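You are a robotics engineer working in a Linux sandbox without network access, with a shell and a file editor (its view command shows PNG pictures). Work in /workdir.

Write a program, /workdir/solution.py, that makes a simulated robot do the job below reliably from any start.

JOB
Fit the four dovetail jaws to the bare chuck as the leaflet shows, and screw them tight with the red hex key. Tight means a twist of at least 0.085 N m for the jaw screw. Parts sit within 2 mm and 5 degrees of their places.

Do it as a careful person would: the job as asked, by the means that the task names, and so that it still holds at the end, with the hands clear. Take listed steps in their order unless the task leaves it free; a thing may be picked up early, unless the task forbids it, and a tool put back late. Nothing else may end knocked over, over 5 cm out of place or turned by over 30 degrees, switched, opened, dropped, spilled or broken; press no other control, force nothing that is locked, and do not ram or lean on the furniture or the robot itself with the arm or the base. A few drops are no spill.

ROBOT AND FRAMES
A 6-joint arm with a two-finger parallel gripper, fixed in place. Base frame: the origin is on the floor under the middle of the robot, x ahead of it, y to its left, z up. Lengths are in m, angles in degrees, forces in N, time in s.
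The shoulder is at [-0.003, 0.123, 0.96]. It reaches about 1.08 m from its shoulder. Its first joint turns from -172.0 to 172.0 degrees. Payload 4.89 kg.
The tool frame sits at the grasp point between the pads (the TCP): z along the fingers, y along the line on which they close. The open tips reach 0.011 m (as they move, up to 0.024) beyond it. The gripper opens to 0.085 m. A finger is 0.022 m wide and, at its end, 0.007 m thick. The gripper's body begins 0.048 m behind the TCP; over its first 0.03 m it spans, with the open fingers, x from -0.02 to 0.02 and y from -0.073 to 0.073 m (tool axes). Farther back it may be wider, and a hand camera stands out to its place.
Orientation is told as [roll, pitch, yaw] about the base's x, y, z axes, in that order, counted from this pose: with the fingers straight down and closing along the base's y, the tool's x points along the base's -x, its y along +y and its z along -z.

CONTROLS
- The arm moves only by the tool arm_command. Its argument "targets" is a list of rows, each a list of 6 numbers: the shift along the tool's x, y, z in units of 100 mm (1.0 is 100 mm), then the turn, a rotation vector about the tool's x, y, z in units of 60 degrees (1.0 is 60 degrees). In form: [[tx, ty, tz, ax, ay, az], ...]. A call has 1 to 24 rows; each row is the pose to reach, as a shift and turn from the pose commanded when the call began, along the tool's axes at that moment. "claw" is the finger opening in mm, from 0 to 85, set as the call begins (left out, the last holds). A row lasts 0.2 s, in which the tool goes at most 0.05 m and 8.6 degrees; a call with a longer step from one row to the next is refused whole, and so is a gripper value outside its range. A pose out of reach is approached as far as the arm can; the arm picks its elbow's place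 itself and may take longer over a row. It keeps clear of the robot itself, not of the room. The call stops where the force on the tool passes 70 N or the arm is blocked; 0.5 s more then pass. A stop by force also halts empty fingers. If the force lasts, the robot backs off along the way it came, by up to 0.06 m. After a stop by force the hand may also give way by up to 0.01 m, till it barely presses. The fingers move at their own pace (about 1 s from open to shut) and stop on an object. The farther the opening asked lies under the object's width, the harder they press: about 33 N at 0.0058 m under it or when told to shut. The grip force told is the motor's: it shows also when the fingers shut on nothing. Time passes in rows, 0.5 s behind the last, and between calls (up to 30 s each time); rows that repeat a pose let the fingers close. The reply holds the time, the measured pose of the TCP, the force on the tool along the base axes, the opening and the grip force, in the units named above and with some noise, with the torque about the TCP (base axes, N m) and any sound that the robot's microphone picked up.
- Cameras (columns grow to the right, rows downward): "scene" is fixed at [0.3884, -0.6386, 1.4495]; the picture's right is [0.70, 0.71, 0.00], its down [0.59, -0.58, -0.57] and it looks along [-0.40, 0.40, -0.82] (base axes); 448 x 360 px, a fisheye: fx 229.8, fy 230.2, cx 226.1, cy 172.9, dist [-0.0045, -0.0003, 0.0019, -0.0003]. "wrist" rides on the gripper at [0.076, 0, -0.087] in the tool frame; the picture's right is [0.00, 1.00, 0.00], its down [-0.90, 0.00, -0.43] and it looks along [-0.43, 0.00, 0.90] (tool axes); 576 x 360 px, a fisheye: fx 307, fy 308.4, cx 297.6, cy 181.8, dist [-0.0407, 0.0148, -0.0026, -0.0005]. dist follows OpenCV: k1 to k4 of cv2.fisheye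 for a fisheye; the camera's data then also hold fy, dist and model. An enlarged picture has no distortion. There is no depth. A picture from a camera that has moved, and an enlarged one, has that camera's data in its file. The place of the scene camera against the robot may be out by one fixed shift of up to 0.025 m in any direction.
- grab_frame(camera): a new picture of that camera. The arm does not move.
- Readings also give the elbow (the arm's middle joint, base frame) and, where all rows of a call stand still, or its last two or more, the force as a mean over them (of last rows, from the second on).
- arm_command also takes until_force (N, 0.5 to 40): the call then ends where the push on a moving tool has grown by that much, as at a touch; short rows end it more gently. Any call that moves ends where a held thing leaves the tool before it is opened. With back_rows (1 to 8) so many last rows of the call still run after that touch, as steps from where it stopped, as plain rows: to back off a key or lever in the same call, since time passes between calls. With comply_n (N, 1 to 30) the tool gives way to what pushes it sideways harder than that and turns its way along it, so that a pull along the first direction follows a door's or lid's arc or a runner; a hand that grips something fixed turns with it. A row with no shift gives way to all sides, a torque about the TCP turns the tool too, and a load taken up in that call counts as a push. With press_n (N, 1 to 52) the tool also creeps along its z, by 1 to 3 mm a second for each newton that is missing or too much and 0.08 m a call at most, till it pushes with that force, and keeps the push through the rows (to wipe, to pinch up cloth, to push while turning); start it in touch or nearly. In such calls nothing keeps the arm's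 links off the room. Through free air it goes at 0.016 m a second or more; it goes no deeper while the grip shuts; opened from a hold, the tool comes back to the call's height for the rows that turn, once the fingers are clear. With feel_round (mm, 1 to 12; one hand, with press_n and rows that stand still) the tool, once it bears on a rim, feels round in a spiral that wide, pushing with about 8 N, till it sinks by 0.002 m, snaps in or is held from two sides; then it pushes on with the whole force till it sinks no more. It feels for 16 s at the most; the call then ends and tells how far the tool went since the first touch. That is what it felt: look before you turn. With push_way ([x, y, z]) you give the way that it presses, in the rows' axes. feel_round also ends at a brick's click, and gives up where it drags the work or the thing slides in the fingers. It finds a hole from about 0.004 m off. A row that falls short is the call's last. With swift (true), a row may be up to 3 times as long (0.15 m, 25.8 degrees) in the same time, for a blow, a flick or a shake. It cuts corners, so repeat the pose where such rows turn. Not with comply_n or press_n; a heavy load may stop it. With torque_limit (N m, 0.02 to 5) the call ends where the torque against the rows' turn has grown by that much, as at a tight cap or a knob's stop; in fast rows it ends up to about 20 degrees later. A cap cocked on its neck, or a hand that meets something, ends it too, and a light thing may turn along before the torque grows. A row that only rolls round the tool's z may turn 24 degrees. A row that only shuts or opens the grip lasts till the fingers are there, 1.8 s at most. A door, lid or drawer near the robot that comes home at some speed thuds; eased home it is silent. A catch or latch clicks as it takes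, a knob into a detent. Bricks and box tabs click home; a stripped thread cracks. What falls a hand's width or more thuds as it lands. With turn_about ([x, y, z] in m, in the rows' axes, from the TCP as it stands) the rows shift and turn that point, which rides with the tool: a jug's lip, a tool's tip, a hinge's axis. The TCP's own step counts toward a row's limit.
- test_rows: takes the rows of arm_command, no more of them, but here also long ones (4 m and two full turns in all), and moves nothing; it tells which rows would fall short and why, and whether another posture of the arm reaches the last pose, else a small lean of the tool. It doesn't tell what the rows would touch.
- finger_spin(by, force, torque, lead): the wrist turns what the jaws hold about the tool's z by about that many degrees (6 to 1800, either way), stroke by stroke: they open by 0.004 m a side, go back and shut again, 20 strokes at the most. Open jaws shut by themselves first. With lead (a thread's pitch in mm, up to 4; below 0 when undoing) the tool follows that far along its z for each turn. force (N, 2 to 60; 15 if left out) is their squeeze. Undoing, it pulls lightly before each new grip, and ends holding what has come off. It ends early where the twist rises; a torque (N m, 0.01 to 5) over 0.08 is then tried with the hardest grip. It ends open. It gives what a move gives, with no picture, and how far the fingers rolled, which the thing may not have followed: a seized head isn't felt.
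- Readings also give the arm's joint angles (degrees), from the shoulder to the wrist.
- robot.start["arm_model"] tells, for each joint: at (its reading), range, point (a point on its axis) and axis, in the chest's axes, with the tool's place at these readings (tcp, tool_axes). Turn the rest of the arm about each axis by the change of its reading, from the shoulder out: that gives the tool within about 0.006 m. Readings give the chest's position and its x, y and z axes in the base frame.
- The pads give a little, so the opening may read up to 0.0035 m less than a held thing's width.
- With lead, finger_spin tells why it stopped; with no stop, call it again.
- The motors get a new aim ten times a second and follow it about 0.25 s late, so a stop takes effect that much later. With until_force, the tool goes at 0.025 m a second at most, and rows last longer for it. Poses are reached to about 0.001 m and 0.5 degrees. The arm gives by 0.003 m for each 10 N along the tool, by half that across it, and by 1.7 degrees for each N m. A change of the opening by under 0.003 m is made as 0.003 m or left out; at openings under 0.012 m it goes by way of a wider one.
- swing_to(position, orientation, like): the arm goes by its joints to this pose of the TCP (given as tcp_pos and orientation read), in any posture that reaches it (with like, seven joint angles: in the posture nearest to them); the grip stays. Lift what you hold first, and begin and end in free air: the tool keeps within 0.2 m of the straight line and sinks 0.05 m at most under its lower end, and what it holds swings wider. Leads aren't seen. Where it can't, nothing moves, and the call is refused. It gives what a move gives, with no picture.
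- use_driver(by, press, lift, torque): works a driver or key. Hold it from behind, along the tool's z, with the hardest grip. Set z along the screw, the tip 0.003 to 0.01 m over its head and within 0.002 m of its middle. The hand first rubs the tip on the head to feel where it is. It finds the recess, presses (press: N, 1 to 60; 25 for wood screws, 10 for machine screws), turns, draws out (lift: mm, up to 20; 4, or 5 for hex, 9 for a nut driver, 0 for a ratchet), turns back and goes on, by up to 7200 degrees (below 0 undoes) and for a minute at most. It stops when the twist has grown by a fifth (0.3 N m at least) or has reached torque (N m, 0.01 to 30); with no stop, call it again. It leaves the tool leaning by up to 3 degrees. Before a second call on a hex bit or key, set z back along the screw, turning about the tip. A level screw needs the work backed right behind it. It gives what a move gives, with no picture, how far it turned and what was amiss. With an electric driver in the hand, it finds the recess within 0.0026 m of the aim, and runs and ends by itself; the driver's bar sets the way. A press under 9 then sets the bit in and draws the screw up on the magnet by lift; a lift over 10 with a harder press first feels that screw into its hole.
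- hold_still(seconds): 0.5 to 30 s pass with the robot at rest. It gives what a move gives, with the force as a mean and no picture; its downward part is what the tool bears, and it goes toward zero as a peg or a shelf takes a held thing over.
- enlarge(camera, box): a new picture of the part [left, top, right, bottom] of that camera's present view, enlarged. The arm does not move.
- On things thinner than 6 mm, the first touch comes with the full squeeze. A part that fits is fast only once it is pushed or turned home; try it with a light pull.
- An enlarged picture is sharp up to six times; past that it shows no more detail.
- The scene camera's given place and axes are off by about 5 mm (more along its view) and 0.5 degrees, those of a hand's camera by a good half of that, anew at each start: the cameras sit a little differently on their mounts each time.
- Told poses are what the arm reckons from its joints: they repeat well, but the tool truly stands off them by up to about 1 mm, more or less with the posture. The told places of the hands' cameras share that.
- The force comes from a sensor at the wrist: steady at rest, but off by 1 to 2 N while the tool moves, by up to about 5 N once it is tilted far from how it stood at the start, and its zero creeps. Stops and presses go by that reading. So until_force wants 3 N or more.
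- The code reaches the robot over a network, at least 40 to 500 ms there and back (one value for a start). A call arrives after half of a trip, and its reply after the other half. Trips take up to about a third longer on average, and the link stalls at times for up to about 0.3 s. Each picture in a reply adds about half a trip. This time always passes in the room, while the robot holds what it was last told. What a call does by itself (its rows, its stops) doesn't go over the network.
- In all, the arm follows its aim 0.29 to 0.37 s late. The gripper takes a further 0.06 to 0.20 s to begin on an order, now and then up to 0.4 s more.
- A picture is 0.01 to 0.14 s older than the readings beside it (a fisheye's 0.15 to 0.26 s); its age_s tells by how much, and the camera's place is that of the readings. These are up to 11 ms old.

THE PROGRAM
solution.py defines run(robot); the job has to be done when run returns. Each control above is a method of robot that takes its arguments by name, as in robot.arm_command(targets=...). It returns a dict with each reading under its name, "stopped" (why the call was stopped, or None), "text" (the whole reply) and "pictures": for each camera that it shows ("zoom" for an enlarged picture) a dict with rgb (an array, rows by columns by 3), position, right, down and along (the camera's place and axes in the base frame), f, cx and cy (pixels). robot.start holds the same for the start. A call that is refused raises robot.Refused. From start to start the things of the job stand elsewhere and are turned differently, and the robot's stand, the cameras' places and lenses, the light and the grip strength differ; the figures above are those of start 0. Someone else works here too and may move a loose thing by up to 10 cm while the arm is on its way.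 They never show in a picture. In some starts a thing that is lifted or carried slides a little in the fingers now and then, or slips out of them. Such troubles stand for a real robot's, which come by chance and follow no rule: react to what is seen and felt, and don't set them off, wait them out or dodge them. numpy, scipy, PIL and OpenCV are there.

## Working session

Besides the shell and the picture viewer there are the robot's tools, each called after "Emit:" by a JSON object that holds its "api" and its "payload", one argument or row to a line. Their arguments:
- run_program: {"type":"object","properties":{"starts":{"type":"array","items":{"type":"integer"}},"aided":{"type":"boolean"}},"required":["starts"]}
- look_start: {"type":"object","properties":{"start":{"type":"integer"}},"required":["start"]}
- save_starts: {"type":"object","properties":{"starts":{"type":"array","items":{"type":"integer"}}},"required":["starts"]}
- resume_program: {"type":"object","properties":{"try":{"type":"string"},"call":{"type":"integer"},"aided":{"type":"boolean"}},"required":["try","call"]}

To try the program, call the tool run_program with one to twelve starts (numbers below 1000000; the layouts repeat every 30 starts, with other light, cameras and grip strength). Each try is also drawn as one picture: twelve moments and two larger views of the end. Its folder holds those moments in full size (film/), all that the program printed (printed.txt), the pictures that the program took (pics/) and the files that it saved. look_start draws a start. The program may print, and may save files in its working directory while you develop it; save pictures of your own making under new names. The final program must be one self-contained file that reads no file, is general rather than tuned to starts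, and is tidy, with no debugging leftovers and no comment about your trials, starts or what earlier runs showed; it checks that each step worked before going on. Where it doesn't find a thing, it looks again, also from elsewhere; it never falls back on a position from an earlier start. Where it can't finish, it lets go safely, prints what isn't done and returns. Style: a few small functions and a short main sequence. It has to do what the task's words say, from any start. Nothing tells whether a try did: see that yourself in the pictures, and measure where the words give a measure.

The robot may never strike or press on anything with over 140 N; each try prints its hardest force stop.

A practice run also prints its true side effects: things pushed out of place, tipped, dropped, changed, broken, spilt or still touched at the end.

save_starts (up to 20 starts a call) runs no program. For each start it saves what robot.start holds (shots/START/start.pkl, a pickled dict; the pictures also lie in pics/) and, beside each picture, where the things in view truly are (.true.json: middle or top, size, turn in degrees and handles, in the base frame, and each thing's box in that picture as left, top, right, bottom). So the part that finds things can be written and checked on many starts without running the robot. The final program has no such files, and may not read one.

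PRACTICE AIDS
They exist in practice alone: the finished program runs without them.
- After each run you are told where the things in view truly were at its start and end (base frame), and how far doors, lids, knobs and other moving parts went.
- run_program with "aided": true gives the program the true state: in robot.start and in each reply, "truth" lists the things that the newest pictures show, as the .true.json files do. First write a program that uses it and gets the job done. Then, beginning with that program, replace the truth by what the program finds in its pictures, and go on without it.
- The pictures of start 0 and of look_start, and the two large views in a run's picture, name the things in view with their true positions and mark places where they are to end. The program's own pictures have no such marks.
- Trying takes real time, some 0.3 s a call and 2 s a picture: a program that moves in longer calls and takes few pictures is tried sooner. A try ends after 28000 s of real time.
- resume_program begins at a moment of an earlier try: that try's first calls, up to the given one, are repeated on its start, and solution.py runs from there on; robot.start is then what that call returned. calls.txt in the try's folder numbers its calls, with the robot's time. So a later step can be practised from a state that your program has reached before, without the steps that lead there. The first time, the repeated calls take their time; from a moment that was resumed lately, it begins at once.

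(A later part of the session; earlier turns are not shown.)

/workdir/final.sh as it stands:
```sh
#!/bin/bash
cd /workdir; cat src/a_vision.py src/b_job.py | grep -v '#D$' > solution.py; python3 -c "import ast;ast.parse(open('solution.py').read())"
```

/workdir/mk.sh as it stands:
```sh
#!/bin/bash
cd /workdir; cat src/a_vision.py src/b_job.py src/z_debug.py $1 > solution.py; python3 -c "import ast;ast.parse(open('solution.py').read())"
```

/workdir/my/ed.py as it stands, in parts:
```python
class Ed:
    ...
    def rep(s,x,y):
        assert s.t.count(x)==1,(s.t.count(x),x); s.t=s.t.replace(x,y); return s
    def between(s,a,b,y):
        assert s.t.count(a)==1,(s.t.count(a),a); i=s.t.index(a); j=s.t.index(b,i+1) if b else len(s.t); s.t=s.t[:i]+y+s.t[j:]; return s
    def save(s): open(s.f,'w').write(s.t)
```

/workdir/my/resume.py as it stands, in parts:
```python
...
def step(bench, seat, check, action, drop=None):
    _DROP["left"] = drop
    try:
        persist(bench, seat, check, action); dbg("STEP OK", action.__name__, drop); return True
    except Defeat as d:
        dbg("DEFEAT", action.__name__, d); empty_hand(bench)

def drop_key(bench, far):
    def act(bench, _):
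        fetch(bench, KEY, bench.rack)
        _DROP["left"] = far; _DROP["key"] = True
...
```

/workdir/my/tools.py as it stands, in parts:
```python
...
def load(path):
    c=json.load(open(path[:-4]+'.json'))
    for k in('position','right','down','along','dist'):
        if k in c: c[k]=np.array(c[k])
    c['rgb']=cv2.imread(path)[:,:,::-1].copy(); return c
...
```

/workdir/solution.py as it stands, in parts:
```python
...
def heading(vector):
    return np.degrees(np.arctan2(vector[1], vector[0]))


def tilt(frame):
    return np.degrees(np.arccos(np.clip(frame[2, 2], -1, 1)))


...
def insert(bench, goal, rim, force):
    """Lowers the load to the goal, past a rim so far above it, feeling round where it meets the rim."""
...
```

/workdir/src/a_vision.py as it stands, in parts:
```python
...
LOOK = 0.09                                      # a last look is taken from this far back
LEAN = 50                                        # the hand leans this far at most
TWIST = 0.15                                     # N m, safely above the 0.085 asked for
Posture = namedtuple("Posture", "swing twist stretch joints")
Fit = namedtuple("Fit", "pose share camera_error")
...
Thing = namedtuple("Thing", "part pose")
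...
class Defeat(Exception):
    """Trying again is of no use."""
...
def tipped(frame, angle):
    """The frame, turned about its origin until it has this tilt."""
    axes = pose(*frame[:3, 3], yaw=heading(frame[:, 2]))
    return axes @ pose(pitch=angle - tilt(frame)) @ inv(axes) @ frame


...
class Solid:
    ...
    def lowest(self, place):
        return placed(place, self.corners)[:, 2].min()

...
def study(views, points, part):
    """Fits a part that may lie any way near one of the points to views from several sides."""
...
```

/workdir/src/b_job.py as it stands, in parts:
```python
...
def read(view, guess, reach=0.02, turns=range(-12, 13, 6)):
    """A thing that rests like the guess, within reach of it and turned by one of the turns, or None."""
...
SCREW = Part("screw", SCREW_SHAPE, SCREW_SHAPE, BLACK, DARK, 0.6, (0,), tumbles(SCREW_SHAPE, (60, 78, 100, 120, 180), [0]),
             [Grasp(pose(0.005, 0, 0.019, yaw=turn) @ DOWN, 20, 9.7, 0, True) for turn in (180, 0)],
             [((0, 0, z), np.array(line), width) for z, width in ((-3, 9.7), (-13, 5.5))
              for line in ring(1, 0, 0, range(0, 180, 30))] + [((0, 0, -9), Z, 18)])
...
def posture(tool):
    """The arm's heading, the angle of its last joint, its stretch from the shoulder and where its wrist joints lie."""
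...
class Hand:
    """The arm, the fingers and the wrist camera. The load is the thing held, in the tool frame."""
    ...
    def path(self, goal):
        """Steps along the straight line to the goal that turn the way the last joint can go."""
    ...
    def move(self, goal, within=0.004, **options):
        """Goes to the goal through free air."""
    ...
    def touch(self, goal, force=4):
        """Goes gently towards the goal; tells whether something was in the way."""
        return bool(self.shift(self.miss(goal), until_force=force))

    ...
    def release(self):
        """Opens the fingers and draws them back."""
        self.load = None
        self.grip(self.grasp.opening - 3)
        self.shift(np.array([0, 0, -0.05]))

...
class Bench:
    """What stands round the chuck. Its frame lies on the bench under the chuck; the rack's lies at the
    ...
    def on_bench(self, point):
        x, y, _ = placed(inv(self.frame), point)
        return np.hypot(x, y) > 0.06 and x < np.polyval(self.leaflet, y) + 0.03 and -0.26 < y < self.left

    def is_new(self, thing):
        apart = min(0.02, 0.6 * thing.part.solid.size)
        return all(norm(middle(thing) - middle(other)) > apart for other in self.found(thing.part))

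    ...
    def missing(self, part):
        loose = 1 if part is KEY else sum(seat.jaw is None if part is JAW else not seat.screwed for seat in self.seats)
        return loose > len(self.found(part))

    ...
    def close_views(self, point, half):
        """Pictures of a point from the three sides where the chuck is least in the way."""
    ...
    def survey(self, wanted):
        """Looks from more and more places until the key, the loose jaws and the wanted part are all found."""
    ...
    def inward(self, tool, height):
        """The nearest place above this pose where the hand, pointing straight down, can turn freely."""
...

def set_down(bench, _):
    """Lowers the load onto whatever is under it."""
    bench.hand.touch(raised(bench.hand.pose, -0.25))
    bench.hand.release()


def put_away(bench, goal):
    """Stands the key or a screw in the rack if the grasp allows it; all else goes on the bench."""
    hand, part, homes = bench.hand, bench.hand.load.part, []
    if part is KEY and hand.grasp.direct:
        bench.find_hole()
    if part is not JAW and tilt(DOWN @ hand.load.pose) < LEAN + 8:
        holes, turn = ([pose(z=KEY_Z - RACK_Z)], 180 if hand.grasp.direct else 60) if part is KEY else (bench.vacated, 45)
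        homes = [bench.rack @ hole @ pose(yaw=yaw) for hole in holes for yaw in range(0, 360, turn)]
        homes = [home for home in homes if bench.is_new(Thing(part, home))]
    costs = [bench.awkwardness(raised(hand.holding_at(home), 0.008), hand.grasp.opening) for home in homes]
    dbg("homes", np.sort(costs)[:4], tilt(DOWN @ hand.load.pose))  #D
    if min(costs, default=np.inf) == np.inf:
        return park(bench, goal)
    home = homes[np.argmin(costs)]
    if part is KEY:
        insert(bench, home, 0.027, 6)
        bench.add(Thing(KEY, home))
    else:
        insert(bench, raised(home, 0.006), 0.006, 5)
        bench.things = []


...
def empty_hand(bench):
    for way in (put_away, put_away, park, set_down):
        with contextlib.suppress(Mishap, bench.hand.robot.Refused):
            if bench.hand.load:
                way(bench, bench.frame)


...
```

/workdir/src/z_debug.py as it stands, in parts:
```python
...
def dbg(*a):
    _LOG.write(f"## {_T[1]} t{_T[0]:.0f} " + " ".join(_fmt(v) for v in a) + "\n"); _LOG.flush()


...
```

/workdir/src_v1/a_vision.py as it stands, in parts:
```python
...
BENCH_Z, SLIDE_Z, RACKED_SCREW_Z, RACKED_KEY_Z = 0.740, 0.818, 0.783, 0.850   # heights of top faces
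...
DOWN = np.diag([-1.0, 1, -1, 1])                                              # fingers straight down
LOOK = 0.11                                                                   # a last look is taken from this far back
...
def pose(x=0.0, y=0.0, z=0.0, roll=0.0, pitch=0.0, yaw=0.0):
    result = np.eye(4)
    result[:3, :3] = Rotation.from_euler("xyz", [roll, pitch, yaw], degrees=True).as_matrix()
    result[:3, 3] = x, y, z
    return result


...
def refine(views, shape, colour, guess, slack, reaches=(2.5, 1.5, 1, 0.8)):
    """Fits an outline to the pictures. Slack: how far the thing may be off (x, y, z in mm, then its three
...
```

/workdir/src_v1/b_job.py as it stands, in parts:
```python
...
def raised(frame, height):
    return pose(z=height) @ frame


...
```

```bash
cd /workdir && cat > my/t51.py <<'E'
import re,glob,numpy as np
N={'screw':'screw','jaw':'jaw','key':'key'}
out={}
for f in sorted(glob.glob('runs/*/log.txt')):
    if int(f.split('/')[1][:3])<14: continue
    last=[]
    for l in open(f):
        if re.match(r'\d+ (enl|gra)',l): last=(last+[l])[-3:]
        m=re.match(r'## (\d+) t\d+ hunt (\w+) \(([^)]*)\) ([\d.]+) <([^>]*)> ([\d.]+) ([\d.]+)',l)
        if m:
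            p=np.array(m[5].split(),float)[:3]/1000
            tr=[np.array(eval(x)) for q in last for x in re.findall(m[2]+r' (\[[^]]*\])',q)]
            d=min([np.linalg.norm(t-p) for t in tr],default=1)
            ok=d<{'screw':0.016,'jaw':0.05,'key':0.07}[m[2]]
            out.setdefault((m[2],ok),[]).append((float(m[4]),f.split('/')[1],m[1],round(d*1000),m[7]))
for k,v in sorted(out.items()):
    v.sort(); print(k,len(v),[x[0] for x in v])
    print('   ',v[:4] if k[1] else v[-4:])
E
python3 my/t51.py
cat > my/probe.py <<'E'


def _run(robot):
    import pickle
    hand = Hand(robot)
    hand.move(pose(0.55, 0.05, 1.0) @ DOWN)
    rng, out = np.random.default_rng(1), []
    while len(out) < 500:
        goal = pose(rng.uniform(0.36, 0.62), rng.uniform(-0.25, 0.35), rng.uniform(0.76, 0.93), yaw=rng.uniform(-180, 180)) @ pose(pitch=rng.uniform(0, 55)) @ pose(yaw=rng.uniform(-180, 180)) @ DOWN
        arm = posture(goal)
        if abs(arm.twist) > 160 or (arm.stretch > 0.3 and rng.random() < 0.75): continue
        start, steps = hand.pose, []
        up = tipped(goal, 180); up[2, 3] = 1.0
        for stop in (up, goal):
            if abs(posture(stop).twist) > 170: break
            p = list(hand.path(stop))
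            p = p[::-1][::(len(p) + 11) // 12][::-1]
            steps += [inv(start) @ hand.pose @ s for s in p]
            hand.pose = stop
        else:
            rows = [[*s[:3, 3] * 10, *Rotation.from_matrix(s[:3, :3]).as_rotvec(degrees=True) / 60] for s in steps]
            try:
                out.append((goal, arm.stretch, arm.twist, len(rows), robot.test_rows(targets=np.array(rows).tolist())["text"]))
            except robot.Refused as e:
                out.append((goal, arm.stretch, arm.twist, len(rows), "REFUSED " + str(e)))
        hand.pose = start
    pickle.dump(out, open("probe.pkl", "wb"))
E
./mk.sh my/probe.py
```

```text
('jaw', np.False_) 237 [0.128, 0.13, 0.15, 0.154, 0.154, 0.155, 0.157, 0.159, 0.16, 0.162, 0.166, 0.17, 0.17, 0.175, 0.18, 0.181, 0.182, 0.183, 0.184, 0.184, 0.189, 0.19, 0.19, 0.192, 0.192, 0.194, 0.195, 0.195, 0.196, 0.197, 0.198, 0.199, 0.2, 0.201, 0.201, 0.202, 0.202, 0.202, 0.202, 0.205, 0.208, 0.208, 0.209, 0.21, 0.211, 0.212, 0.212, 0.214, 0.217, 0.218, 0.221, 0.225, 0.225, 0.227, 0.227, 0.229, 0.229, 0.229, 0.232, 0.232, 0.234, 0.234, 0.235, 0.235, 0.235, 0.238, 0.239, 0.239, 0.239, 0.239, 0.24, 0.24, 0.24, 0.242, 0.242, 0.242, 0.243, 0.244, 0.244, 0.244, 0.245, 0.245, 0.245, 0.247, 0.247, 0.247, 0.247, 0.248, 0.249, 0.25, 0.252, 0.252, 0.253, 0.254, 0.255, 0.257, 0.258, 0.262, 0.264, 0.264, 0.264, 0.265, 0.265, 0.266, 0.266, 0.267, 0.267, 0.268, 0.268, 0.27, 0.271, 0.272, 0.273, 0.274, 0.274, 0.276, 0.276, 0.277, 0.278, 0.278, 0.28, 0.282, 0.282, 0.282, 0.283, 0.283, 0.284, 0.285, 0.285, 0.285, 0.286, 0.286, 0.287, 0.287, 0.287, 0.287, 0.287, 0.289, 0.289, 0.29, 0.29, 0.29, 0.291, 0.292, 0.294, 0.294, 0.296, 0.297, 0.298, 0.298, 0.299, 0.299, 0.299, 0.299, 0.3, 0.301, 0.301, 0.302, 0.303, 0.303, 0.303, 0.305, 0.305, 0.305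, 0.306, 0.306, 0.306, 0.306, 0.309, 0.31, 0.311, 0.311, 0.311, 0.312, 0.312, 0.312, 0.312, 0.314, 0.314, 0.315, 0.317, 0.317, 0.317, 0.319, 0.319, 0.321, 0.322, 0.325, 0.327, 0.328, 0.328, 0.328, 0.329, 0.329, 0.33, 0.331, 0.331, 0.331, 0.333, 0.335, 0.336, 0.336, 0.338, 0.338, 0.339, 0.339, 0.341, 0.341, 0.342, 0.342, 0.343, 0.344, 0.345, 0.346, 0.346, 0.351, 0.352, 0.353, 0.356, 0.356, 0.356, 0.358, 0.359, 0.364, 0.366, 0.371, 0.375, 0.376, 0.383, 0.384, 0.386, 0.386, 0.387, 0.39, 0.394, 0.396, 0.405]
    [(0.39, '021_start37', '488', 134, '0.734'), (0.394, '021_start35', '573', 122, '0.733'), (0.396, '021_start35', '204', 155, '0.736'), (0.405, '021_start35', '313', 156, '0.733')]
('jaw', np.True_) 27 [0.173, 0.268, 0.348, 0.353, 0.384, 0.46, 0.5, 0.504, 0.508, 0.548, 0.554, 0.666, 0.673, 0.709, 0.724, 0.753, 0.768, 0.772, 0.774, 0.783, 0.788, 0.791, 0.793, 0.8, 0.805, 0.816, 0.83]
    [(0.173, '021_start37', '495', 32, '0.795'), (0.268, '021_start37', '120', 25, '0.754'), (0.348, '021_start37', '457', 35, '0.738'), (0.353, '021_start35', '502', 45, '0.794')]
('key', np.True_) 194 [0.322, 0.338, 0.343, 0.343, 0.355, 0.357, 0.509, 0.527, 0.666, 0.668, 0.675, 0.677, 0.689, 0.692, 0.695, 0.703, 0.703, 0.706, 0.711, 0.712, 0.713, 0.713, 0.716, 0.718, 0.722, 0.728, 0.731, 0.74, 0.749, 0.751, 0.752, 0.753, 0.758, 0.761, 0.763, 0.764, 0.765, 0.767, 0.767, 0.769, 0.769, 0.773, 0.773, 0.774, 0.774, 0.775, 0.777, 0.778, 0.779, 0.783, 0.784, 0.784, 0.785, 0.785, 0.785, 0.788, 0.789, 0.79, 0.791, 0.793, 0.794, 0.795, 0.795, 0.796, 0.796, 0.797, 0.797, 0.798, 0.799, 0.799, 0.802, 0.802, 0.803, 0.804, 0.805, 0.805, 0.806, 0.806, 0.808, 0.808, 0.808, 0.811, 0.811, 0.812, 0.813, 0.814, 0.816, 0.817, 0.817, 0.817, 0.818, 0.818, 0.818, 0.818, 0.819, 0.819, 0.819, 0.82, 0.82, 0.821, 0.821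, 0.823, 0.823, 0.824, 0.825, 0.825, 0.826, 0.827, 0.828, 0.828, 0.828, 0.829, 0.829, 0.829, 0.829, 0.829, 0.829, 0.831, 0.831, 0.831, 0.834, 0.836, 0.836, 0.836, 0.836, 0.836, 0.836, 0.837, 0.838, 0.838, 0.839, 0.84, 0.84, 0.84, 0.841, 0.841, 0.842, 0.842, 0.842, 0.842, 0.842, 0.842, 0.842, 0.843, 0.844, 0.844, 0.844, 0.846, 0.846, 0.847, 0.847, 0.849, 0.85, 0.85, 0.853, 0.853, 0.853, 0.853, 0.855, 0.855, 0.856, 0.857, 0.857, 0.857, 0.859, 0.859, 0.86, 0.86, 0.861, 0.861, 0.861, 0.863, 0.863, 0.864, 0.865, 0.865, 0.869, 0.869, 0.87, 0.871, 0.874, 0.875, 0.876, 0.877, 0.877, 0.877, 0.877, 0.879, 0.88, 0.883, 0.885, 0.886, 0.886, 0.902]
    [(0.322, '021_start36', '686', 45, '0.740'), (0.338, '021_start36', '716', 45, '0.741'), (0.343, '021_start36', '740', 44, '0.740'), (0.343, '021_start36', '746', 44, '0.741')]
('screw', np.False_) 1 [0.5]
    [(0.5, '030_start24', '43', 48, '0.778')]
('screw', np.True_) 11 [0.55, 0.635, 0.655, 0.689, 0.698, 0.712, 0.722, 0.736, 0.823, 0.833, 0.883]
    [(0.55, '022_start36', '203', 9, '0.737'), (0.635, '021_start36', '611', 9, '0.739'), (0.655, '027_start71', '213', 2, '0.751'), (0.689, '021_start36', '605', 9, '0.738')]
```

Emit:
{"api": "run_program", "payload": {
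  "starts": [24],
  "aided": true
}}

```text
start 24: the program ran to its end; ended at 52 s after 502 calls; force stops 0; side effects: none; picture: runs/031_start24/film.png
truly, at the start (base frame, m): dovetail jaw middle [0.517, 0.241, 0.753], turned -125.0 degrees; dovetail jaw middle [0.473, 0.081, 0.753], turned 120.0 degrees; dovetail jaw middle [0.727, -0.01, 0.753], turned 13.0 degrees; dovetail jaw middle [0.615, 0.215, 0.753], turned 135.0 degrees; jaw screw middle [0.441, -0.113, 0.774], turned 179.0 degrees; jaw screw middle [0.487, -0.114, 0.774], turned 179.0 degrees; jaw screw middle [0.533, -0.114, 0.774], turned 179.0 degrees; jaw screw middle [0.579, -0.115, 0.774], turned 179.0 degrees
truly, at the end (base frame, m): dovetail jaw middle [0.517, 0.241, 0.753], turned -125.0 degrees; dovetail jaw middle [0.473, 0.081, 0.753], turned 120.0 degrees; dovetail jaw middle [0.727, -0.01, 0.753], turned 13.0 degrees; dovetail jaw middle [0.615, 0.215, 0.753], turned 135.0 degrees; jaw screw middle [0.441, -0.113, 0.774], turned 179.0 degrees; jaw screw middle [0.487, -0.114, 0.774], turned 179.0 degrees; jaw screw middle [0.533, -0.114, 0.774], turned 179.0 degrees; jaw screw middle [0.579, -0.115, 0.774], turned 179.0 degrees; red hex key middle [0.633, -0.116, 0.797], turned -91.0 degrees; screw rack middle [0.533, -0.114, 0.758], turned -91.0 degrees; cherry egg cup middle [0.555, -0.2, 0.76], turned -90.0 degrees; miniature volcano bowl middle [0.47, -0.2, 0.751], turned -70.0 degrees; address label middle [0.7, -0.25, 0.815], turned -90.0 degrees; walnut napkin ring middle [0.555, -0.285, 0.756], turned -90.0 degrees; label feeder middle [0.726, -0.25, 0.777], turned -90.0 degrees; chuck jaws leaflet middle [0.921, -0.045, 0.873], turned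 -84.0 degrees
```

```bash
cd /workdir && ./final.sh && cat > my/t52.py <<'E'
import pickle,re,sys,numpy as np,collections
sys.path.insert(0,'/workdir')
import solution as S
d=pickle.load(open('runs/031_start24/probe.pkl','rb'))
c=collections.Counter(re.sub(r'[\d.]+','#',x[4])[:170] for x in d)
for k,v in c.most_common(8): print(v,repr(k))
bad=[x for x in d if 'short' in x[4] and 'none' not in x[4].lower()[:30]]
ok=[x for x in d if not any(x is b for b in bad)]
print(len(ok),len(bad))
print('ok stretch',np.round(sorted(x[1] for x in ok)[:25],3))
for x in sorted(bad,key=lambda x:-x[1])[:25]:
    print(round(x[1],3),round(x[2]),np.round(x[0][:3,3],2),round(180-S.tilt(x[0])),round(S.heading(x[0][:,2])),x[3],x[4][:150].replace('\n','|'))
E
python3 my/t52.py
```

```text
460 'every row is in reach'
14 "would fall short: row # (row #: the arm would meet the robot's body; short by # m and # degrees; no clear posture reaches the last pose from here; it does with the tool t"
7 "would fall short: row #, # (row #: the arm would meet the robot's body; short by # m and # degrees; another posture of the arm reaches the last pose)"
5 "would fall short: row #, #, # (row #: the arm would meet the robot's body; short by # m and # degrees; another posture of the arm reaches the last pose)"
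4 'would fall short: row #, #, #, #, #, # (row #: joint # at its end (# is at the shoulder); short by # m and # degrees; another posture of the arm reaches the last pose)'
2 'would fall short: row #, #, #, #, #, #, #, # (row #: joint # at its end (# is at the shoulder); short by # m and # degrees; another posture of the arm reaches the last po'
2 'would fall short: row #, #, #, #, #, #, # (row #: joint # at its end (# is at the shoulder); short by # m and # degrees; another posture of the arm reaches the last pose)'
2 "would fall short: row #, # (row #: the arm would meet the robot's body; short by # m and # degrees; no clear posture reaches the last pose from here; it does with the too"
460 40
ok stretch [0.147 0.147 0.15  0.154 0.154 0.155 0.156 0.157 0.158 0.159 0.16  0.161
 0.161 0.162 0.163 0.164 0.164 0.166 0.171 0.172 0.172 0.173 0.173 0.174
 0.179]
0.648 -156 [0.52 0.28 0.82] 50 -143 19 would fall short: row 12, 13, 14, 15, 16, 17, 18, 19 (row 12: joint 6 at its end (1 is at the shoulder); short by 0.003 m and 17.0 degrees; another po
0.474 149 [ 0.6  -0.    0.91] 32 87 17 would fall short: row 12, 13, 14, 15, 16, 17 (row 12: joint 6 at its end (1 is at the shoulder); short by 0.002 m and 17.0 degrees; another posture of
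0.41 141 [ 0.46 -0.24  0.86] 8 150 16 would fall short: row 12, 13, 14, 15, 16 (row 12: joint 6 at its end (1 is at the shoulder); short by 0.005 m and 45.0 degrees; another posture of the
0.346 129 [ 0.4  -0.23  0.93] 3 11 14 would fall short: row 12, 13, 14 (row 12: joint 6 at its end (1 is at the shoulder); short by 0.005 m and 53.0 degrees; another posture of the arm rea
0.326 148 [ 0.38 -0.24  0.87] 31 48 15 would fall short: row 9, 10, 11, 12, 13, 14, 15 (row 9: joint 6 at its end (1 is at the shoulder); short by 0.004 m and 33.0 degrees; another posture 
0.283 145 [ 0.45 -0.2   0.84] 12 -11 14 would fall short: row 9, 10, 11, 12, 13, 14 (row 9: joint 6 at its end (1 is at the shoulder); short by 0.005 m and 35.0 degrees; another posture of t
0.228 153 [ 0.42 -0.19  0.81] 42 -86 19 would fall short: row 12, 13, 14, 15, 16, 17, 18, 19 (row 12: joint 6 at its end (1 is at the shoulder); short by 0.005 m and 44.0 degrees; another po
0.228 140 [ 0.37 -0.12  0.87] 23 48 13 would fall short: row 8, 9, 10, 11, 12, 13 (row 8: joint 6 at its end (1 is at the shoulder); short by 0.005 m and 42.0 degrees; another posture of th
0.198 130 [ 0.36 -0.17  0.81] 13 17 17 would fall short: row 12, 13, 14, 15, 16, 17 (row 12: joint 6 at its end (1 is at the shoulder); short by 0.005 m and 45.0 degrees; another posture of
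0.15 28 [ 0.42 -0.16  0.79] 32 -5 17 would fall short: row 17 (row 17: the arm would meet the robot's body; short by 0.007 m and 1.0 degrees; no clear posture reaches the last pose from h
0.147 -105 [0.42 0.07 0.91] 36 26 16 would fall short: row 16 (row 16: the arm would meet the robot's body; short by 0.003 m and 1.0 degrees; no clear posture reaches the last pose from h
0.144 -125 [0.39 0.06 0.89] 26 -1 11 would fall short: row 11 (row 11: the arm would meet the robot's body; short by 0.006 m and 1.0 degrees; no clear posture reaches the last pose from h
0.139 -81 [ 0.39 -0.02  0.84] 23 -39 13 would fall short: row 13 (row 13: the arm would meet the robot's body; short by 0.009 m and 1.0 degrees; no clear posture reaches the last pose from h
0.138 93 [ 0.46 -0.04  0.89] 43 14 16 would fall short: row 16 (row 16: the arm would meet the robot's body; short by 0.006 m and 2.0 degrees; no clear posture reaches the last pose from h
0.137 130 [0.37 0.22 0.81] 36 65 14 would fall short: row 14 (row 14: the arm would meet the robot's body; short by 0.014 m and 3.0 degrees; no clear posture reaches the last pose from h
0.136 90 [0.38 0.13 0.77] 21 42 13 would fall short: row 13 (row 13: the arm would meet the robot's body; short by 0.021 m and 2.0 degrees; no clear posture reaches the last pose from h
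0.133 51 [ 0.45 -0.1   0.79] 54 -14 21 would fall short: row 18, 19, 20, 21 (row 18: the arm would meet the robot's body; short by 0.009 m and 2.0 degrees; another posture of the arm reache
0.132 -38 [0.46 0.12 0.84] 46 13 11 would fall short: row 11 (row 11: the arm would meet the robot's body; short by 0.022 m and 7.0 degrees; no clear posture reaches the last pose from h
0.13 143 [ 0.41 -0.06  0.86] 39 -42 17 would fall short: row 17 (row 17: the arm would meet the robot's body; short by 0.02 m and 7.0 degrees; no clear posture reaches the last pose from he
0.129 110 [ 0.44 -0.04  0.89] 54 26 19 would fall short: row 19 (row 19: the arm would meet the robot's body; short by 0.014 m and 9.0 degrees; no clear posture reaches the last pose from h
0.129 -22 [ 0.41 -0.03  0.78] 51 -27 11 would fall short: row 9, 10, 11 (row 9: the arm would meet the robot's body; short by 0.032 m and 8.0 degrees; another posture of the arm reaches the 
0.128 -103 [ 0.46 -0.09  0.81] 45 8 14 would fall short: row 13, 14 (row 13: the arm would meet the robot's body; short by 0.006 m and 1.0 degrees; no clear posture reaches the last pose fr
0.128 -104 [0.43 0.15 0.92] 45 16 14 would fall short: row 14 (row 14: the arm would meet the robot's body; short by 0.008 m and 4.0 degrees; no clear posture reaches the last pose from h
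0.127 -21 [0.4  0.08 0.81] 38 53 9 would fall short: row 9 (row 9: the arm would meet the robot's body; short by 0.026 m and 5.0 degrees; no clear posture reaches the last pose from her
0.124 128 [0.43 0.07 0.84] 34 -5 14 would fall short: row 14 (row 14: the arm would meet the robot's body; short by 0.023 m and 5.0 degrees; no clear posture reaches the last pose from h
```

```bash
cd /workdir && python3 - <<'E'
import sys
sys.path.insert(0,'my')
from ed import Ed
print(open('my/ed.py').read())
E
grep -n "def hunt" -A18 src/b_job.py; cat > my/nofind.py <<'E'


def phantom_survey(bench):
    bench.seats[3].screwed = False
    add = Bench.add
    Bench.add = lambda self, thing: add(self, thing) if thing.part is not SCREW else dbg("WOULD ADD", thing.pose)
    for _ in range(2):
        bench.survey(SCREW)
        bench.frame = bench.frame @ pose(0.004, 0.003)
E
python3 my/mkresume.py 029_start24 266 "phantom_survey(bench)" && cat my/nofind.py >> my/resume.py && ./mk.sh my/resume.py; for r in runs/027_*; do echo $r $(grep 'STATE turn_screwright' $r/log.txt); done
```

```text
class Ed:
    def __init__(s,f): s.f='/workdir/src/'+f; s.t=open(s.f).read()
    def rep(s,x,y):
        assert s.t.count(x)==1,(s.t.count(x),x); s.t=s.t.replace(x,y); return s
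    def between(s,a,b,y):
        assert s.t.count(a)==1,(s.t.count(a),a); i=s.t.index(a); j=s.t.index(b,i+1) if b else len(s.t); s.t=s.t[:i]+y+s.t[j:]; return s
    def save(s): open(s.f,'w').write(s.t)

346:    def hunt(self, views, part):
347-        """Looks closely at whatever else in the overviews could be a fallen thing of this part."""
348-        plane, places, studied = self.frame @ pose(-0.04, 0, 0.008), part.tumbles[::len(part.tumbles) // 40], []
349-        matches = [(score, placed(guess, part.mark.middle), view.pose[:3, 3]) for view in views
350-                   for score, guess in spot(view, plane, 0.28, part.mark, part.colour, places, 25) if score > 0.4]
351-        for _, point, eye in sorted(matches, key=lambda match: -match[0]):
352-            known = [(placed(thing.pose, thing.part.mark.middle), thing.part.mark.size / 2) for thing in self.things]
353-            known += [(placed(self.frame, (0, 0, 0.06)), 0.05)] + [(other, 0.008 + part.mark.size / 3) for other in studied]
354-            unexplained = all(norm(np.cross(unit(point - eye), centre - eye)) > radius for centre, radius in known)
355-            if self.missing(part) and len(studied) < 12 and self.on_bench(point) and unexplained:
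356-                studied.append(point)
357-                points = np.linspace(point, point + 0.03 * (eye - point) / (eye - point)[2], 3)
358-                place, share, _ = study(self.close_views(points[1], 0.03 + 0.8 * part.mark.size), points, part)
359-                thing = Thing(part, raised(place, max(0, BENCH_Z - part.solid.lowest(place))))
360-                dbg("hunt", part.name, point, share, place, tilt(place), part.solid.lowest(place))  #D
361-                if share > 0.48 and -0.006 < part.solid.lowest(place) - BENCH_Z < 0.04 and self.is_new(thing):
362-                    self.add(thing)
363-
364-    def close_views(self, point, half):
runs/027_start103 ## 292 t403 STATE turn_screwright
runs/027_start70 ## 332 t465 STATE turn_screwright
runs/027_start71 ## 442 t910 STATE turn_screwright
runs/027_start72 ## 313 t428 STATE turn_screwright
runs/027_start75 ## 407 t698 STATE turn_screwright
runs/027_start77 ## 356 t595 STATE turn_screwright
runs/027_start90 ## 287 t430 STATE turn_screwright
runs/027_start92 ## 293 t550 STATE turn_screwright
runs/027_start95 ## 280 t463 STATE turn_screwright
runs/027_start97 ## 318 t447 STATE turn_screwright
```

Emit:
{"api": "resume_program", "payload": {
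  "try": "028_start24",
  "call": 356,
  "aided": true
}}

```text
start 24: the program ran to its end; ended at 1042 s after 222 calls; force stops 0; side effects: none; picture: runs/032_start24/film.png
truly, at the start (base frame, m): dovetail jaw middle [0.517, 0.241, 0.753], turned -125.0 degrees; dovetail jaw middle [0.473, 0.081, 0.753], turned 120.0 degrees; dovetail jaw middle [0.727, -0.01, 0.753], turned 13.0 degrees; dovetail jaw middle [0.615, 0.215, 0.753], turned 135.0 degrees; jaw screw middle [0.441, -0.113, 0.774], turned 179.0 degrees; jaw screw middle [0.487, -0.114, 0.774], turned 179.0 degrees; jaw screw middle [0.533, -0.114, 0.774], turned 179.0 degrees; jaw screw middle [0.579, -0.115, 0.774], turned 179.0 degrees
truly, at the end (base frame, m): dovetail jaw middle [0.63, 0.042, 0.829], turned -90.0 degrees; dovetail jaw middle [0.662, 0.075, 0.829], turned 0.0 degrees; dovetail jaw middle [0.597, 0.075, 0.829], turned 179.0 degrees; dovetail jaw middle [0.63, 0.108, 0.829], turned 90.0 degrees; jaw screw middle [0.669, 0.075, 0.827], turned -178.0 degrees; jaw screw middle [0.63, 0.114, 0.827], turned -116.0 degrees; red hex key middle [0.633, -0.116, 0.797], turned -91.0 degrees; screw rack middle [0.533, -0.114, 0.758], turned -91.0 degrees
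truly, parts that move: postal carton left wall turns from 90 (shut) to 0 (open) degrees: 2 at the start, 2 to 2 on the way, 2 at the end; postal carton left top flap turns from 90 (shut) to 0 (open) degrees: 0 at the start, 0 to 0 on the way, 0 at the end; postal carton left bottom flap turns from 90 (shut) to 0 (open) degrees: 0 at the start, 0 to 0 on the way, 0 at the end; postal carton front bottom flap turns from 90 (shut) to 0 (open) degrees: 0 at the start, 0 to 0 on the way, 0 at the end
```

```bash
cd /workdir && grep -E '^## .*(hunt|study)' runs/032_start24/log.txt | awk '{ if ($4=="study") s=$6; else print $2, "corr", s, $6,$7,$8, "share",$9, $10,$11,$12, "tilt",$16, "low",$17}'; grep -hE '^## .*(hunt screw|study screw)' runs/02[1-7]*/log.txt runs/030*/log.txt | awk '{ if ($4=="study") s=$6; else print $2, "corr", s, "share",$9,  "tilt",$16, "low",$17}'
```

```text
41 corr 0.425 (0.648 0.154 0.748) share 0.571 <628.5 136.2 788.5 tilt 84.262 low 0.783
48 corr 0.454 (0.581 -0.117 0.748) share 0.712 <584.6 -109.7 765.7 tilt 145.652 low 0.763
54 corr 0.449 (0.533 -0.116 0.748) share 0.616 <537.6 -111.9 767.5 tilt 165.639 low 0.766
60 corr 0.513 (0.473 -0.170 0.748) share 0.519 <485.2 -173.6 744.2 tilt 121.445 low 0.740
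66 corr 0.425 (0.447 -0.115 0.748) share 0.667 <444.5 -109.7 767.6 tilt 169.990 low 0.767
73 corr 0.509 (0.644 -0.140 0.748) share 0.471 <633.3 -115.9 771.8 tilt 179.051 low 0.772
79 corr 0.447 (0.483 -0.125 0.748) share 0.690 <486.3 -113.0 779.3 tilt 34.264 low 0.763
85 corr 0.571 (0.430 -0.077 0.748) share 0.486 <436.5 -75.1 745.6 tilt 129.088 low 0.742
91 corr 0.579 (0.406 0.339 0.748) share 0.611 <398.0 348.2 728.9 tilt 88.543 low 0.724
99 corr 0.534 (0.815 0.160 0.748) share 0.469 <826.4 164.0 747.1 tilt 92.808 low 0.742
107 corr 0.480 (0.677 0.012 0.748) share 0.510 <684.4 5.4 739.3 tilt 126.848 low 0.736
114 corr 0.458 (0.496 -0.116 0.748) share 0.651 <492.1 -108.3 765.3 tilt 148.575 low 0.763
151 corr 0.496 (0.667 -0.007 0.748) share 0.464 <684.7 5.4 739.6 tilt 113.369 low 0.735
157 corr 0.452 (0.580 -0.118 0.748) share 0.676 <584.9 -109.8 765.2 tilt 146.316 low 0.763
163 corr 0.446 (0.532 -0.116 0.748) share 0.665 <538.8 -107.1 765.7 tilt 141.042 low 0.763
169 corr 0.540 (0.470 -0.169 0.748) share 0.524 <468.2 -168.5 753.0 tilt 73.950 low 0.745
176 corr 0.527 (0.644 -0.140 0.748) share 0.483 <633.4 -115.6 772.0 tilt 178.747 low 0.772
182 corr 0.425 (0.448 -0.115 0.748) share 0.595 <444.9 -110.3 767.5 tilt 168.953 low 0.767
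190 corr 0.476 (0.677 0.011 0.748) share 0.480 <684.9 5.9 740.0 tilt 124.936 low 0.736
197 corr 0.448 (0.483 -0.124 0.748) share 0.630 <490.9 -109.0 770.2 tilt 146.086 low 0.768
203 corr 0.394 (0.683 0.342 0.748) share 0.620 <670.7 340.6 749.1 tilt 90.200 low 0.744
210 corr 0.569 (0.434 -0.077 0.748) share 0.495 <438.3 -75.9 750.3 tilt 104.550 low 0.746
216 corr 0.485 (0.580 0.112 0.748) share 0.448 <578.3 87.0 765.1 tilt 116.097 low 0.761
222 corr 0.405 (0.537 0.342 0.748) share 0.626 <521.3 342.3 748.1 tilt 82.175 low 0.742
522 corr 0.852 share 0.712 tilt 70.749 low 0.738
605 corr 0.852 share 0.689 tilt 72.818 low 0.738
611 corr 0.810 share 0.635 tilt 72.806 low 0.739
43 corr 0.851 share 0.698 tilt 71.091 low 0.738
103 corr 0.853 share 0.722 tilt 72.839 low 0.737
203 corr 0.811 share 0.550 tilt 117.857 low 0.737
263 corr 0.853 share 0.736 tilt 70.417 low 0.737
368 corr 0.836 share 0.883 tilt 73.509 low 0.738
213 corr 0.846 share 0.655 tilt 176.396 low 0.751
364 corr 0.859 share 0.823 tilt 78.245 low 0.740
43 corr 0.456 share 0.500 tilt 78.735 low 0.778
99 corr 0.844 share 0.833 tilt 73.297 low 0.738
```

```bash
cd /workdir && cat > my/t53.py <<'E'
import re,glob,numpy as np
out={}
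for f in sorted(glob.glob('runs/*/log.txt')):
    if not 21<=int(f.split('/')[1][:3]): continue
    last=[];corr=None
    for l in open(f):
        if re.match(r'\d+ (enl|gra)',l): last=(last+[l])[-3:]
        m=re.match(r'## (\d+) t\d+ study (\w+) ([\d.]+)',l)
        if m: corr=float(m[3])
        m=re.match(r'## (\d+) t\d+ hunt (\w+) \(([^)]*)\) ([\d.]+) <([^>]*)> ([\d.]+) ([\d.]+)',l)
        if m and float(m[4])>0.48:
            p=np.array(m[5].split(),float)[:3]/1000
            tr=[np.array(eval(x)) for q in last for x in re.findall(m[2]+r' (\[[^]]*\])',q)]
            d=min([np.linalg.norm(t-p) for t in tr],default=1)
            out.setdefault(('hunt',m[2],bool(d<{'screw':0.016,'jaw':0.05,'key':0.07}[m[2]])),[]).append(corr)
        m=re.match(r'## (\d+) t\d+ read (\w+) ([\d.]+) ([\d.]+) <([^>]*)>',l)
        if m and float(m[4])>0.55:
            p=np.array(m[5].split(),float)[:2]/1000
            tr=[np.array(eval(x))[:2] for q in last for x in re.findall(m[2]+r' (\[[^]]*\])',q)]
            d=min([np.linalg.norm(t-p) for t in tr],default=1)
            out.setdefault(('read',m[2],bool(d<{'screw':0.008,'jaw':0.045,'key':0.01}[m[2]])),[]).append(float(m[3]))
for k,v in sorted(out.items()):
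    v=np.sort(v); print(k,len(v),'low',v[:8],'med',np.median(v),'high',v[-6:])
E
python3 my/t53.py; grep -n "def study" -A14 src/a_vision.py; grep -n "def awkwardness" -A13 src/b_job.py
```

```text
('hunt', 'jaw', True) 21 low [0.68  0.735 0.74  0.745 0.746 0.746 0.751 0.753] med 0.758 high [0.811 0.811 0.814 0.815 0.82  0.835]
('hunt', 'key', True) 188 low [0.776 0.79  0.817 0.819 0.826 0.861 0.886 0.888] med 0.902 high [0.911 0.912 0.912 0.913 0.915 0.916]
('hunt', 'screw', False) 20 low [0.394 0.405 0.425 0.425 0.425 0.446 0.447 0.448] med 0.453 high [0.513 0.527 0.54  0.569 0.571 0.579]
('hunt', 'screw', True) 11 low [0.81  0.811 0.836 0.844 0.846 0.851 0.852 0.852] med 0.851 high [0.851 0.852 0.852 0.853 0.853 0.859]
('read', 'jaw', False) 4 low [0.513 0.577 0.591 0.597] med 0.584 high [0.513 0.577 0.591 0.597]
('read', 'jaw', True) 441 low [0.317 0.354 0.509 0.545 0.546 0.548 0.549 0.555] med 0.843 high [0.881 0.881 0.883 0.885 0.885 0.887]
('read', 'key', False) 10 low [0.633 0.652 0.657 0.661 0.662 0.666 0.703 0.704] med 0.664 high [0.662 0.666 0.703 0.704 0.706 0.711]
('read', 'key', True) 284 low [0.681 0.791 0.801 0.838 0.858 0.866 0.876 0.879] med 0.907 high [0.934 0.936 0.941 0.942 0.945 0.946]
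('read', 'screw', False) 45 low [0.362 0.408 0.428 0.428 0.428 0.433 0.44  0.443] med 0.485 high [0.524 0.537 0.543 0.545 0.545 0.546]
('read', 'screw', True) 274 low [0.561 0.579 0.642 0.645 0.654 0.659 0.668 0.67 ] med 0.759 high [0.83  0.832 0.834 0.836 0.837 0.84 ]
330:def study(views, points, part):
331-    """Fits a part that may lie any way near one of the points to views from several sides."""
332-    size, some = part.mark.size, part.tumbles[::len(part.tumbles) // 50]
333-    _, point = max((sighting(views, point, 0.008 + size / 4, part, some) for point in points), key=lambda match: match[0])
334-    _, point = sighting(views, point, size / 4, part, some)
335-    ranked = sorted(((*sighting(views, point, size / 6, part, [place]), place) for place in part.tumbles),
336-                    key=lambda match: -match[0])
337-    reaches = (6, 4, 3, 2, 1.3, 0.8, 0.8)[2 * (size < 0.03):]
338-    fits = [refine(views, part.solid, pose(*centre) @ place, (5, 5, 5, 15, 15, 15), reaches, colour=part.outline)
339-            for _, centre, place in ranked[:12]]
340-    dbg("study", part.name, ranked[0][0], [round(f.share, 2) for f in fits])  #D
341-    return max(fits, key=lambda fit: fit.share)
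414:    def awkwardness(self, tool, opening, but=None):
415-        """0 for a pose with room to spare, growing as it nears a limit; infinite past one."""
416-        arm, balls = posture(tool), hand_balls(opening)
417-        centres, radii = np.vstack([placed(tool, balls[:, :3]), arm.joints]), np.append(balls[:, 3], [0.06] * 3)
418-        spare = 0.812 - max(arm.stretch, posture(raised(tool, 0.05)).stretch, posture(raised(tool, 0.11)).stretch - 0.005)
419-        if spare < 0 or abs(arm.twist) > 160 or min(centres[:, 2] - radii) < BENCH_Z - 0.0005:
420-            return np.inf
421-        room = min(self.clearance(centres - back * tool[:3, 2], radii, but) for back in (0, LOOK / 4, LOOK))
422-        if room < 0:
423-            return np.inf
424-        return 10 * max(0, 1 - room / 0.015) ** 2 + 5 * max(0, 1 - spare / 0.015) ** 2 + abs(arm.twist) / 300
425-
426-    def inward(self, tool, height):
427-        """The nearest place above this pose where the hand, pointing straight down, can turn freely."""
```

```bash
cd /workdir && python3 - <<'E'
import sys
sys.path.insert(0,'my')
from ed import Ed
a=Ed('a_vision.py')
a.rep('''    """Fits a part that may lie any way near one of the points to views from several sides."""''',
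      '''    """The pose of a part that may lie any way near one of the points, from views of several sides, or None."""''')
a.between('''    reaches = (6, 4, 3, 2, 1.3, 0.8, 0.8)[2 * (size < 0.03):]''',None,'''    dbg("study", part.name, ranked[0][0])  #D
    if ranked[0][0] < 0.64:
        return None
    reaches = (6, 4, 3, 2, 1.3, 0.8, 0.8)[2 * (size < 0.03):]
    place, share, _ = max((refine(views, part.solid, pose(*centre) @ place, (5, 5, 5, 15, 15, 15), reaches, colour=part.outline)
                           for _, centre, place in ranked[:12]), key=lambda fit: fit.share)
    dbg("hunt", part.name, point, share, place, tilt(place), part.solid.lowest(place))  #D
    return place if share > 0.48 else None

''')
a.save()
b=Ed('b_job.py')
b.between('''            if self.missing(part) and len(studied) < 12''','''    def close_views''','''            if self.missing(part) and len(studied) < 20 and self.on_bench(point) and unexplained:
                studied.append(point)
                points = np.linspace(point, point + 0.03 * (eye - point) / (eye - point)[2], 3)
                place = study(self.close_views(points[1], 0.03 + 0.8 * part.mark.size), points, part)
                if place is not None and -0.006 < part.solid.lowest(place) - BENCH_Z < 0.04:
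                    thing = Thing(part, raised(place, max(0, BENCH_Z - part.solid.lowest(place))))
                    if self.is_new(thing):
                        self.add(thing)

''')
b.rep('''        spare = 0.812 - max(arm.stretch, posture(raised(tool, 0.05)).stretch, posture(raised(tool, 0.11)).stretch - 0.005)
''','''        low, high, back = (posture(way).stretch for way in (raised(tool, 0.05), raised(tool, 0.11), tool @ pose(z=-LOOK)))
        spare = min(STRETCH[1] - max(arm.stretch, low, high - 0.005), min(arm.stretch, low, high, back) - STRETCH[0])
''')
b.between('''def set_down(bench, _):''','''def put_away''','''def set_down(bench, _):
    """Lowers the load, with the hand upright, onto whatever is under it."""
    hand = bench.hand
    hand.move(bench.inward(hand.pose, 0.92))
    if hand.touch(raised(hand.pose, -0.25)):
        hand.release()


''')
b.rep('''            empty_hand(bench)
            bench.things = []
''','''            empty_hand(bench)
            bench.things = []
            if bench.hand.load:
                raise Defeat(f"the {bench.hand.load.part.name} cannot be set down") from mishap
''')
b.save()
a=Ed('a_vision.py')
a.rep('''LEAN = 50                                        # the hand leans this far at most
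''','''LEAN = 50                                        # the hand leans this far at most
STRETCH = (0.17, 0.812)                          # from shoulder to wrist, with the elbow folded and straight
''').save()
E
tail -c 300 src/a_vision.py; head -c 200 src/b_job.py; python3 my/mkresume.py 029_start24 266 "bench.vacated = [inv(bench.rack) @ b for b in bench.bushes()];;_CAP[0] = 400;;step(bench, bench.seats[3], screw_is_set, set_screw)" && ./mk.sh my/resume.py
```

```text
e(*centre) @ place, (5, 5, 5, 15, 15, 15), reaches, colour=part.outline)
                           for _, centre, place in ranked[:12]), key=lambda fit: fit.share)
    dbg("hunt", part.name, point, share, place, tilt(place), part.solid.lowest(place))  #D
    return place if share > 0.48 else None


def middle(thing):
    return placed(thing.pose, thing.part.solid.middle)


def upright(place):
    return tilt(place) < 10


def read(view, guess, reach=0.02, turns=range(-12, 13, 6)):
    """A thin
```

Emit:
{"api": "resume_program", "payload": {
  "try": "028_start24",
  "call": 312,
  "aided": true
}}

```text
start 24: the program ran to its end; ended at 1347 s after 394 calls; force stops 0; side effects: none; picture: runs/033_start24/film.png
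truly, at the start (base frame, m): dovetail jaw middle [0.517, 0.241, 0.753], turned -125.0 degrees; dovetail jaw middle [0.473, 0.081, 0.753], turned 120.0 degrees; dovetail jaw middle [0.727, -0.01, 0.753], turned 13.0 degrees; dovetail jaw middle [0.615, 0.215, 0.753], turned 135.0 degrees; jaw screw middle [0.441, -0.113, 0.774], turned 179.0 degrees; jaw screw middle [0.487, -0.114, 0.774], turned 179.0 degrees; jaw screw middle [0.533, -0.114, 0.774], turned 179.0 degrees; jaw screw middle [0.579, -0.115, 0.774], turned 179.0 degrees
truly, at the end (base frame, m): dovetail jaw middle [0.63, 0.042, 0.829], turned -90.0 degrees; dovetail jaw middle [0.662, 0.075, 0.829], turned 0.0 degrees; dovetail jaw middle [0.597, 0.075, 0.829], turned 179.0 degrees; dovetail jaw middle [0.63, 0.108, 0.829], turned 90.0 degrees; jaw screw middle [0.63, 0.114, 0.827], turned -116.0 degrees; jaw screw middle [0.63, 0.036, 0.827], turned 90.0 degrees; screw rack middle [0.533, -0.114, 0.758], turned -91.0 degrees; miniature volcano bowl middle [0.47, -0.2, 0.751], turned -70.0 degrees; red hex key middle [0.633, -0.116, 0.797], turned -91.0 degrees; cherry egg cup middle [0.555, -0.2, 0.76], turned -90.0 degrees; walnut napkin ring middle [0.555, -0.285, 0.756], turned -90.0 degrees; address label middle [0.7, -0.25, 0.815], turned -90.0 degrees; label feeder middle [0.726, -0.25, 0.777], turned -90.0 degrees; postal carton left bottom flap middle [0.495, -0.42, 0.748], turned to 0.0 degrees (shut 90.0, open 0.0); postal carton left wall middle [0.58, -0.42, 0.748], turned to 2.0 degrees (shut 90.0, open 0.0); postal carton middle [0.58, -0.45, 0.742], turned -90.0 degrees
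truly, parts that move: postal carton left wall turns from 90 (shut) to 0 (open) degrees: 2 at the start, 2 to 2 on the way, 2 at the end; postal carton left bottom flap turns from 90 (shut) to 0 (open) degrees: 0 at the start, 0 to 0 on the way, 0 at the end; postal carton left top flap turns from 90 (shut) to 0 (open) degrees: 0 at the start, 0 to 0 on the way, 0 at the end; postal carton front bottom flap turns from 90 (shut) to 0 (open) degrees: 0 at the start, 0 to 0 on the way, 0 at the end; postal carton front top flap turns from 90 (shut) to 0 (open) degrees: 0 at the start, 0 to 0 on the way, 0 at the end
Trying again: the screw slipped out of the fingers.
```

```bash
cd /workdir && grep -E '^## ' runs/033_start24/log.txt | grep -v ' read ' | cut -c1-200 | head -70; grep -n 'heard' runs/033_start24/log.txt | cut -c1-200
```

```text
## 5 t452 inspect near 0.902 <0.2 0.5 0.0 0.0 0.0 -0.8> 0.161
## 43 t497 study screw 0.499
## 49 t511 study screw 0.452
## 56 t531 study screw 0.839
## 56 t531 hunt screw (0.580 -0.061 0.742) 0.825 <582.2 -52.4 745.6 3.2 75.9 73.2> 75.965 0.739
## 56 t531 plan screw 29.539 <582.2 -52.4 747.1 3.2 75.9 73.2> <583.1 -45.9 765.8 -180.0 -10.0 -101.8> 21.700 63.775
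## 68 t557 measure screw (0.800 0.800) <-1.1 -0.2 0.4 -0.1 1.1 0.0>
## 68 t557 homes () 64.924
## 68 t557 park screw -0.288 <500.7 -4.2 744.8 -90.0 60.1 89.9> 64.924
## 71 t565 MISHAP the screw slipped out of the fingers
## 74 t567 inspect near 0.934 <0.2 0.7 0.0 0.0 0.0 -0.9> 0.210
## 112 t612 study screw 0.602
## 118 t626 study screw 0.422
## 124 t643 study screw 0.424
## 131 t662 study screw 0.534
## 137 t676 study screw 0.533
## 143 t693 study screw 0.424
## 151 t718 study screw 0.534
## 158 t739 study screw 0.509
## 164 t754 study screw 0.406
## 170 t770 study screw 0.183
## 177 t790 study screw 0.420
## 183 t804 study screw 0.526
## 189 t820 study screw 0.568
## 195 t836 study screw 0.197
## 201 t853 study screw 0.533
## 207 t869 study screw 0.587
## 213 t886 study screw 0.519
## 221 t910 study screw 0.520
## 228 t931 study screw 0.474
## 234 t946 study screw 0.553
## 271 t997 study screw 0.594
## 277 t1012 study screw 0.428
## 283 t1029 study screw 0.423
## 289 t1046 study screw 0.540
## 295 t1063 study screw 0.425
## 301 t1079 study screw 0.405
## 308 t1099 study screw 0.418
## 315 t1122 study screw 0.536
## 322 t1144 study screw 0.420
## 329 t1166 study screw 0.171
## 336 t1188 study screw 0.509
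## 342 t1202 study screw 0.509
## 348 t1219 study screw 0.204
## 354 t1234 study screw 0.564
## 361 t1253 study screw 0.190
## 367 t1270 study screw 0.570
## 373 t1286 study screw 0.178
## 381 t1310 study screw 0.617
## 388 t1330 study screw 0.339
## 394 t1347 study screw 0.573
## 394 t1347 DEFEAT set_screw a screw is nowhere to be seen
101:71 arm {'n': 21} t564.7 p[0.531, -0.0231, 0.9044] o[0.0, 0.0, -63.8] F[0.4, -0.4, -0.2] T[0.05, 0.05, -0.02] w0.0 g15.8 j6 44.5 !! heard: thud | stopped in row 19: the held thing left the tool; th
```

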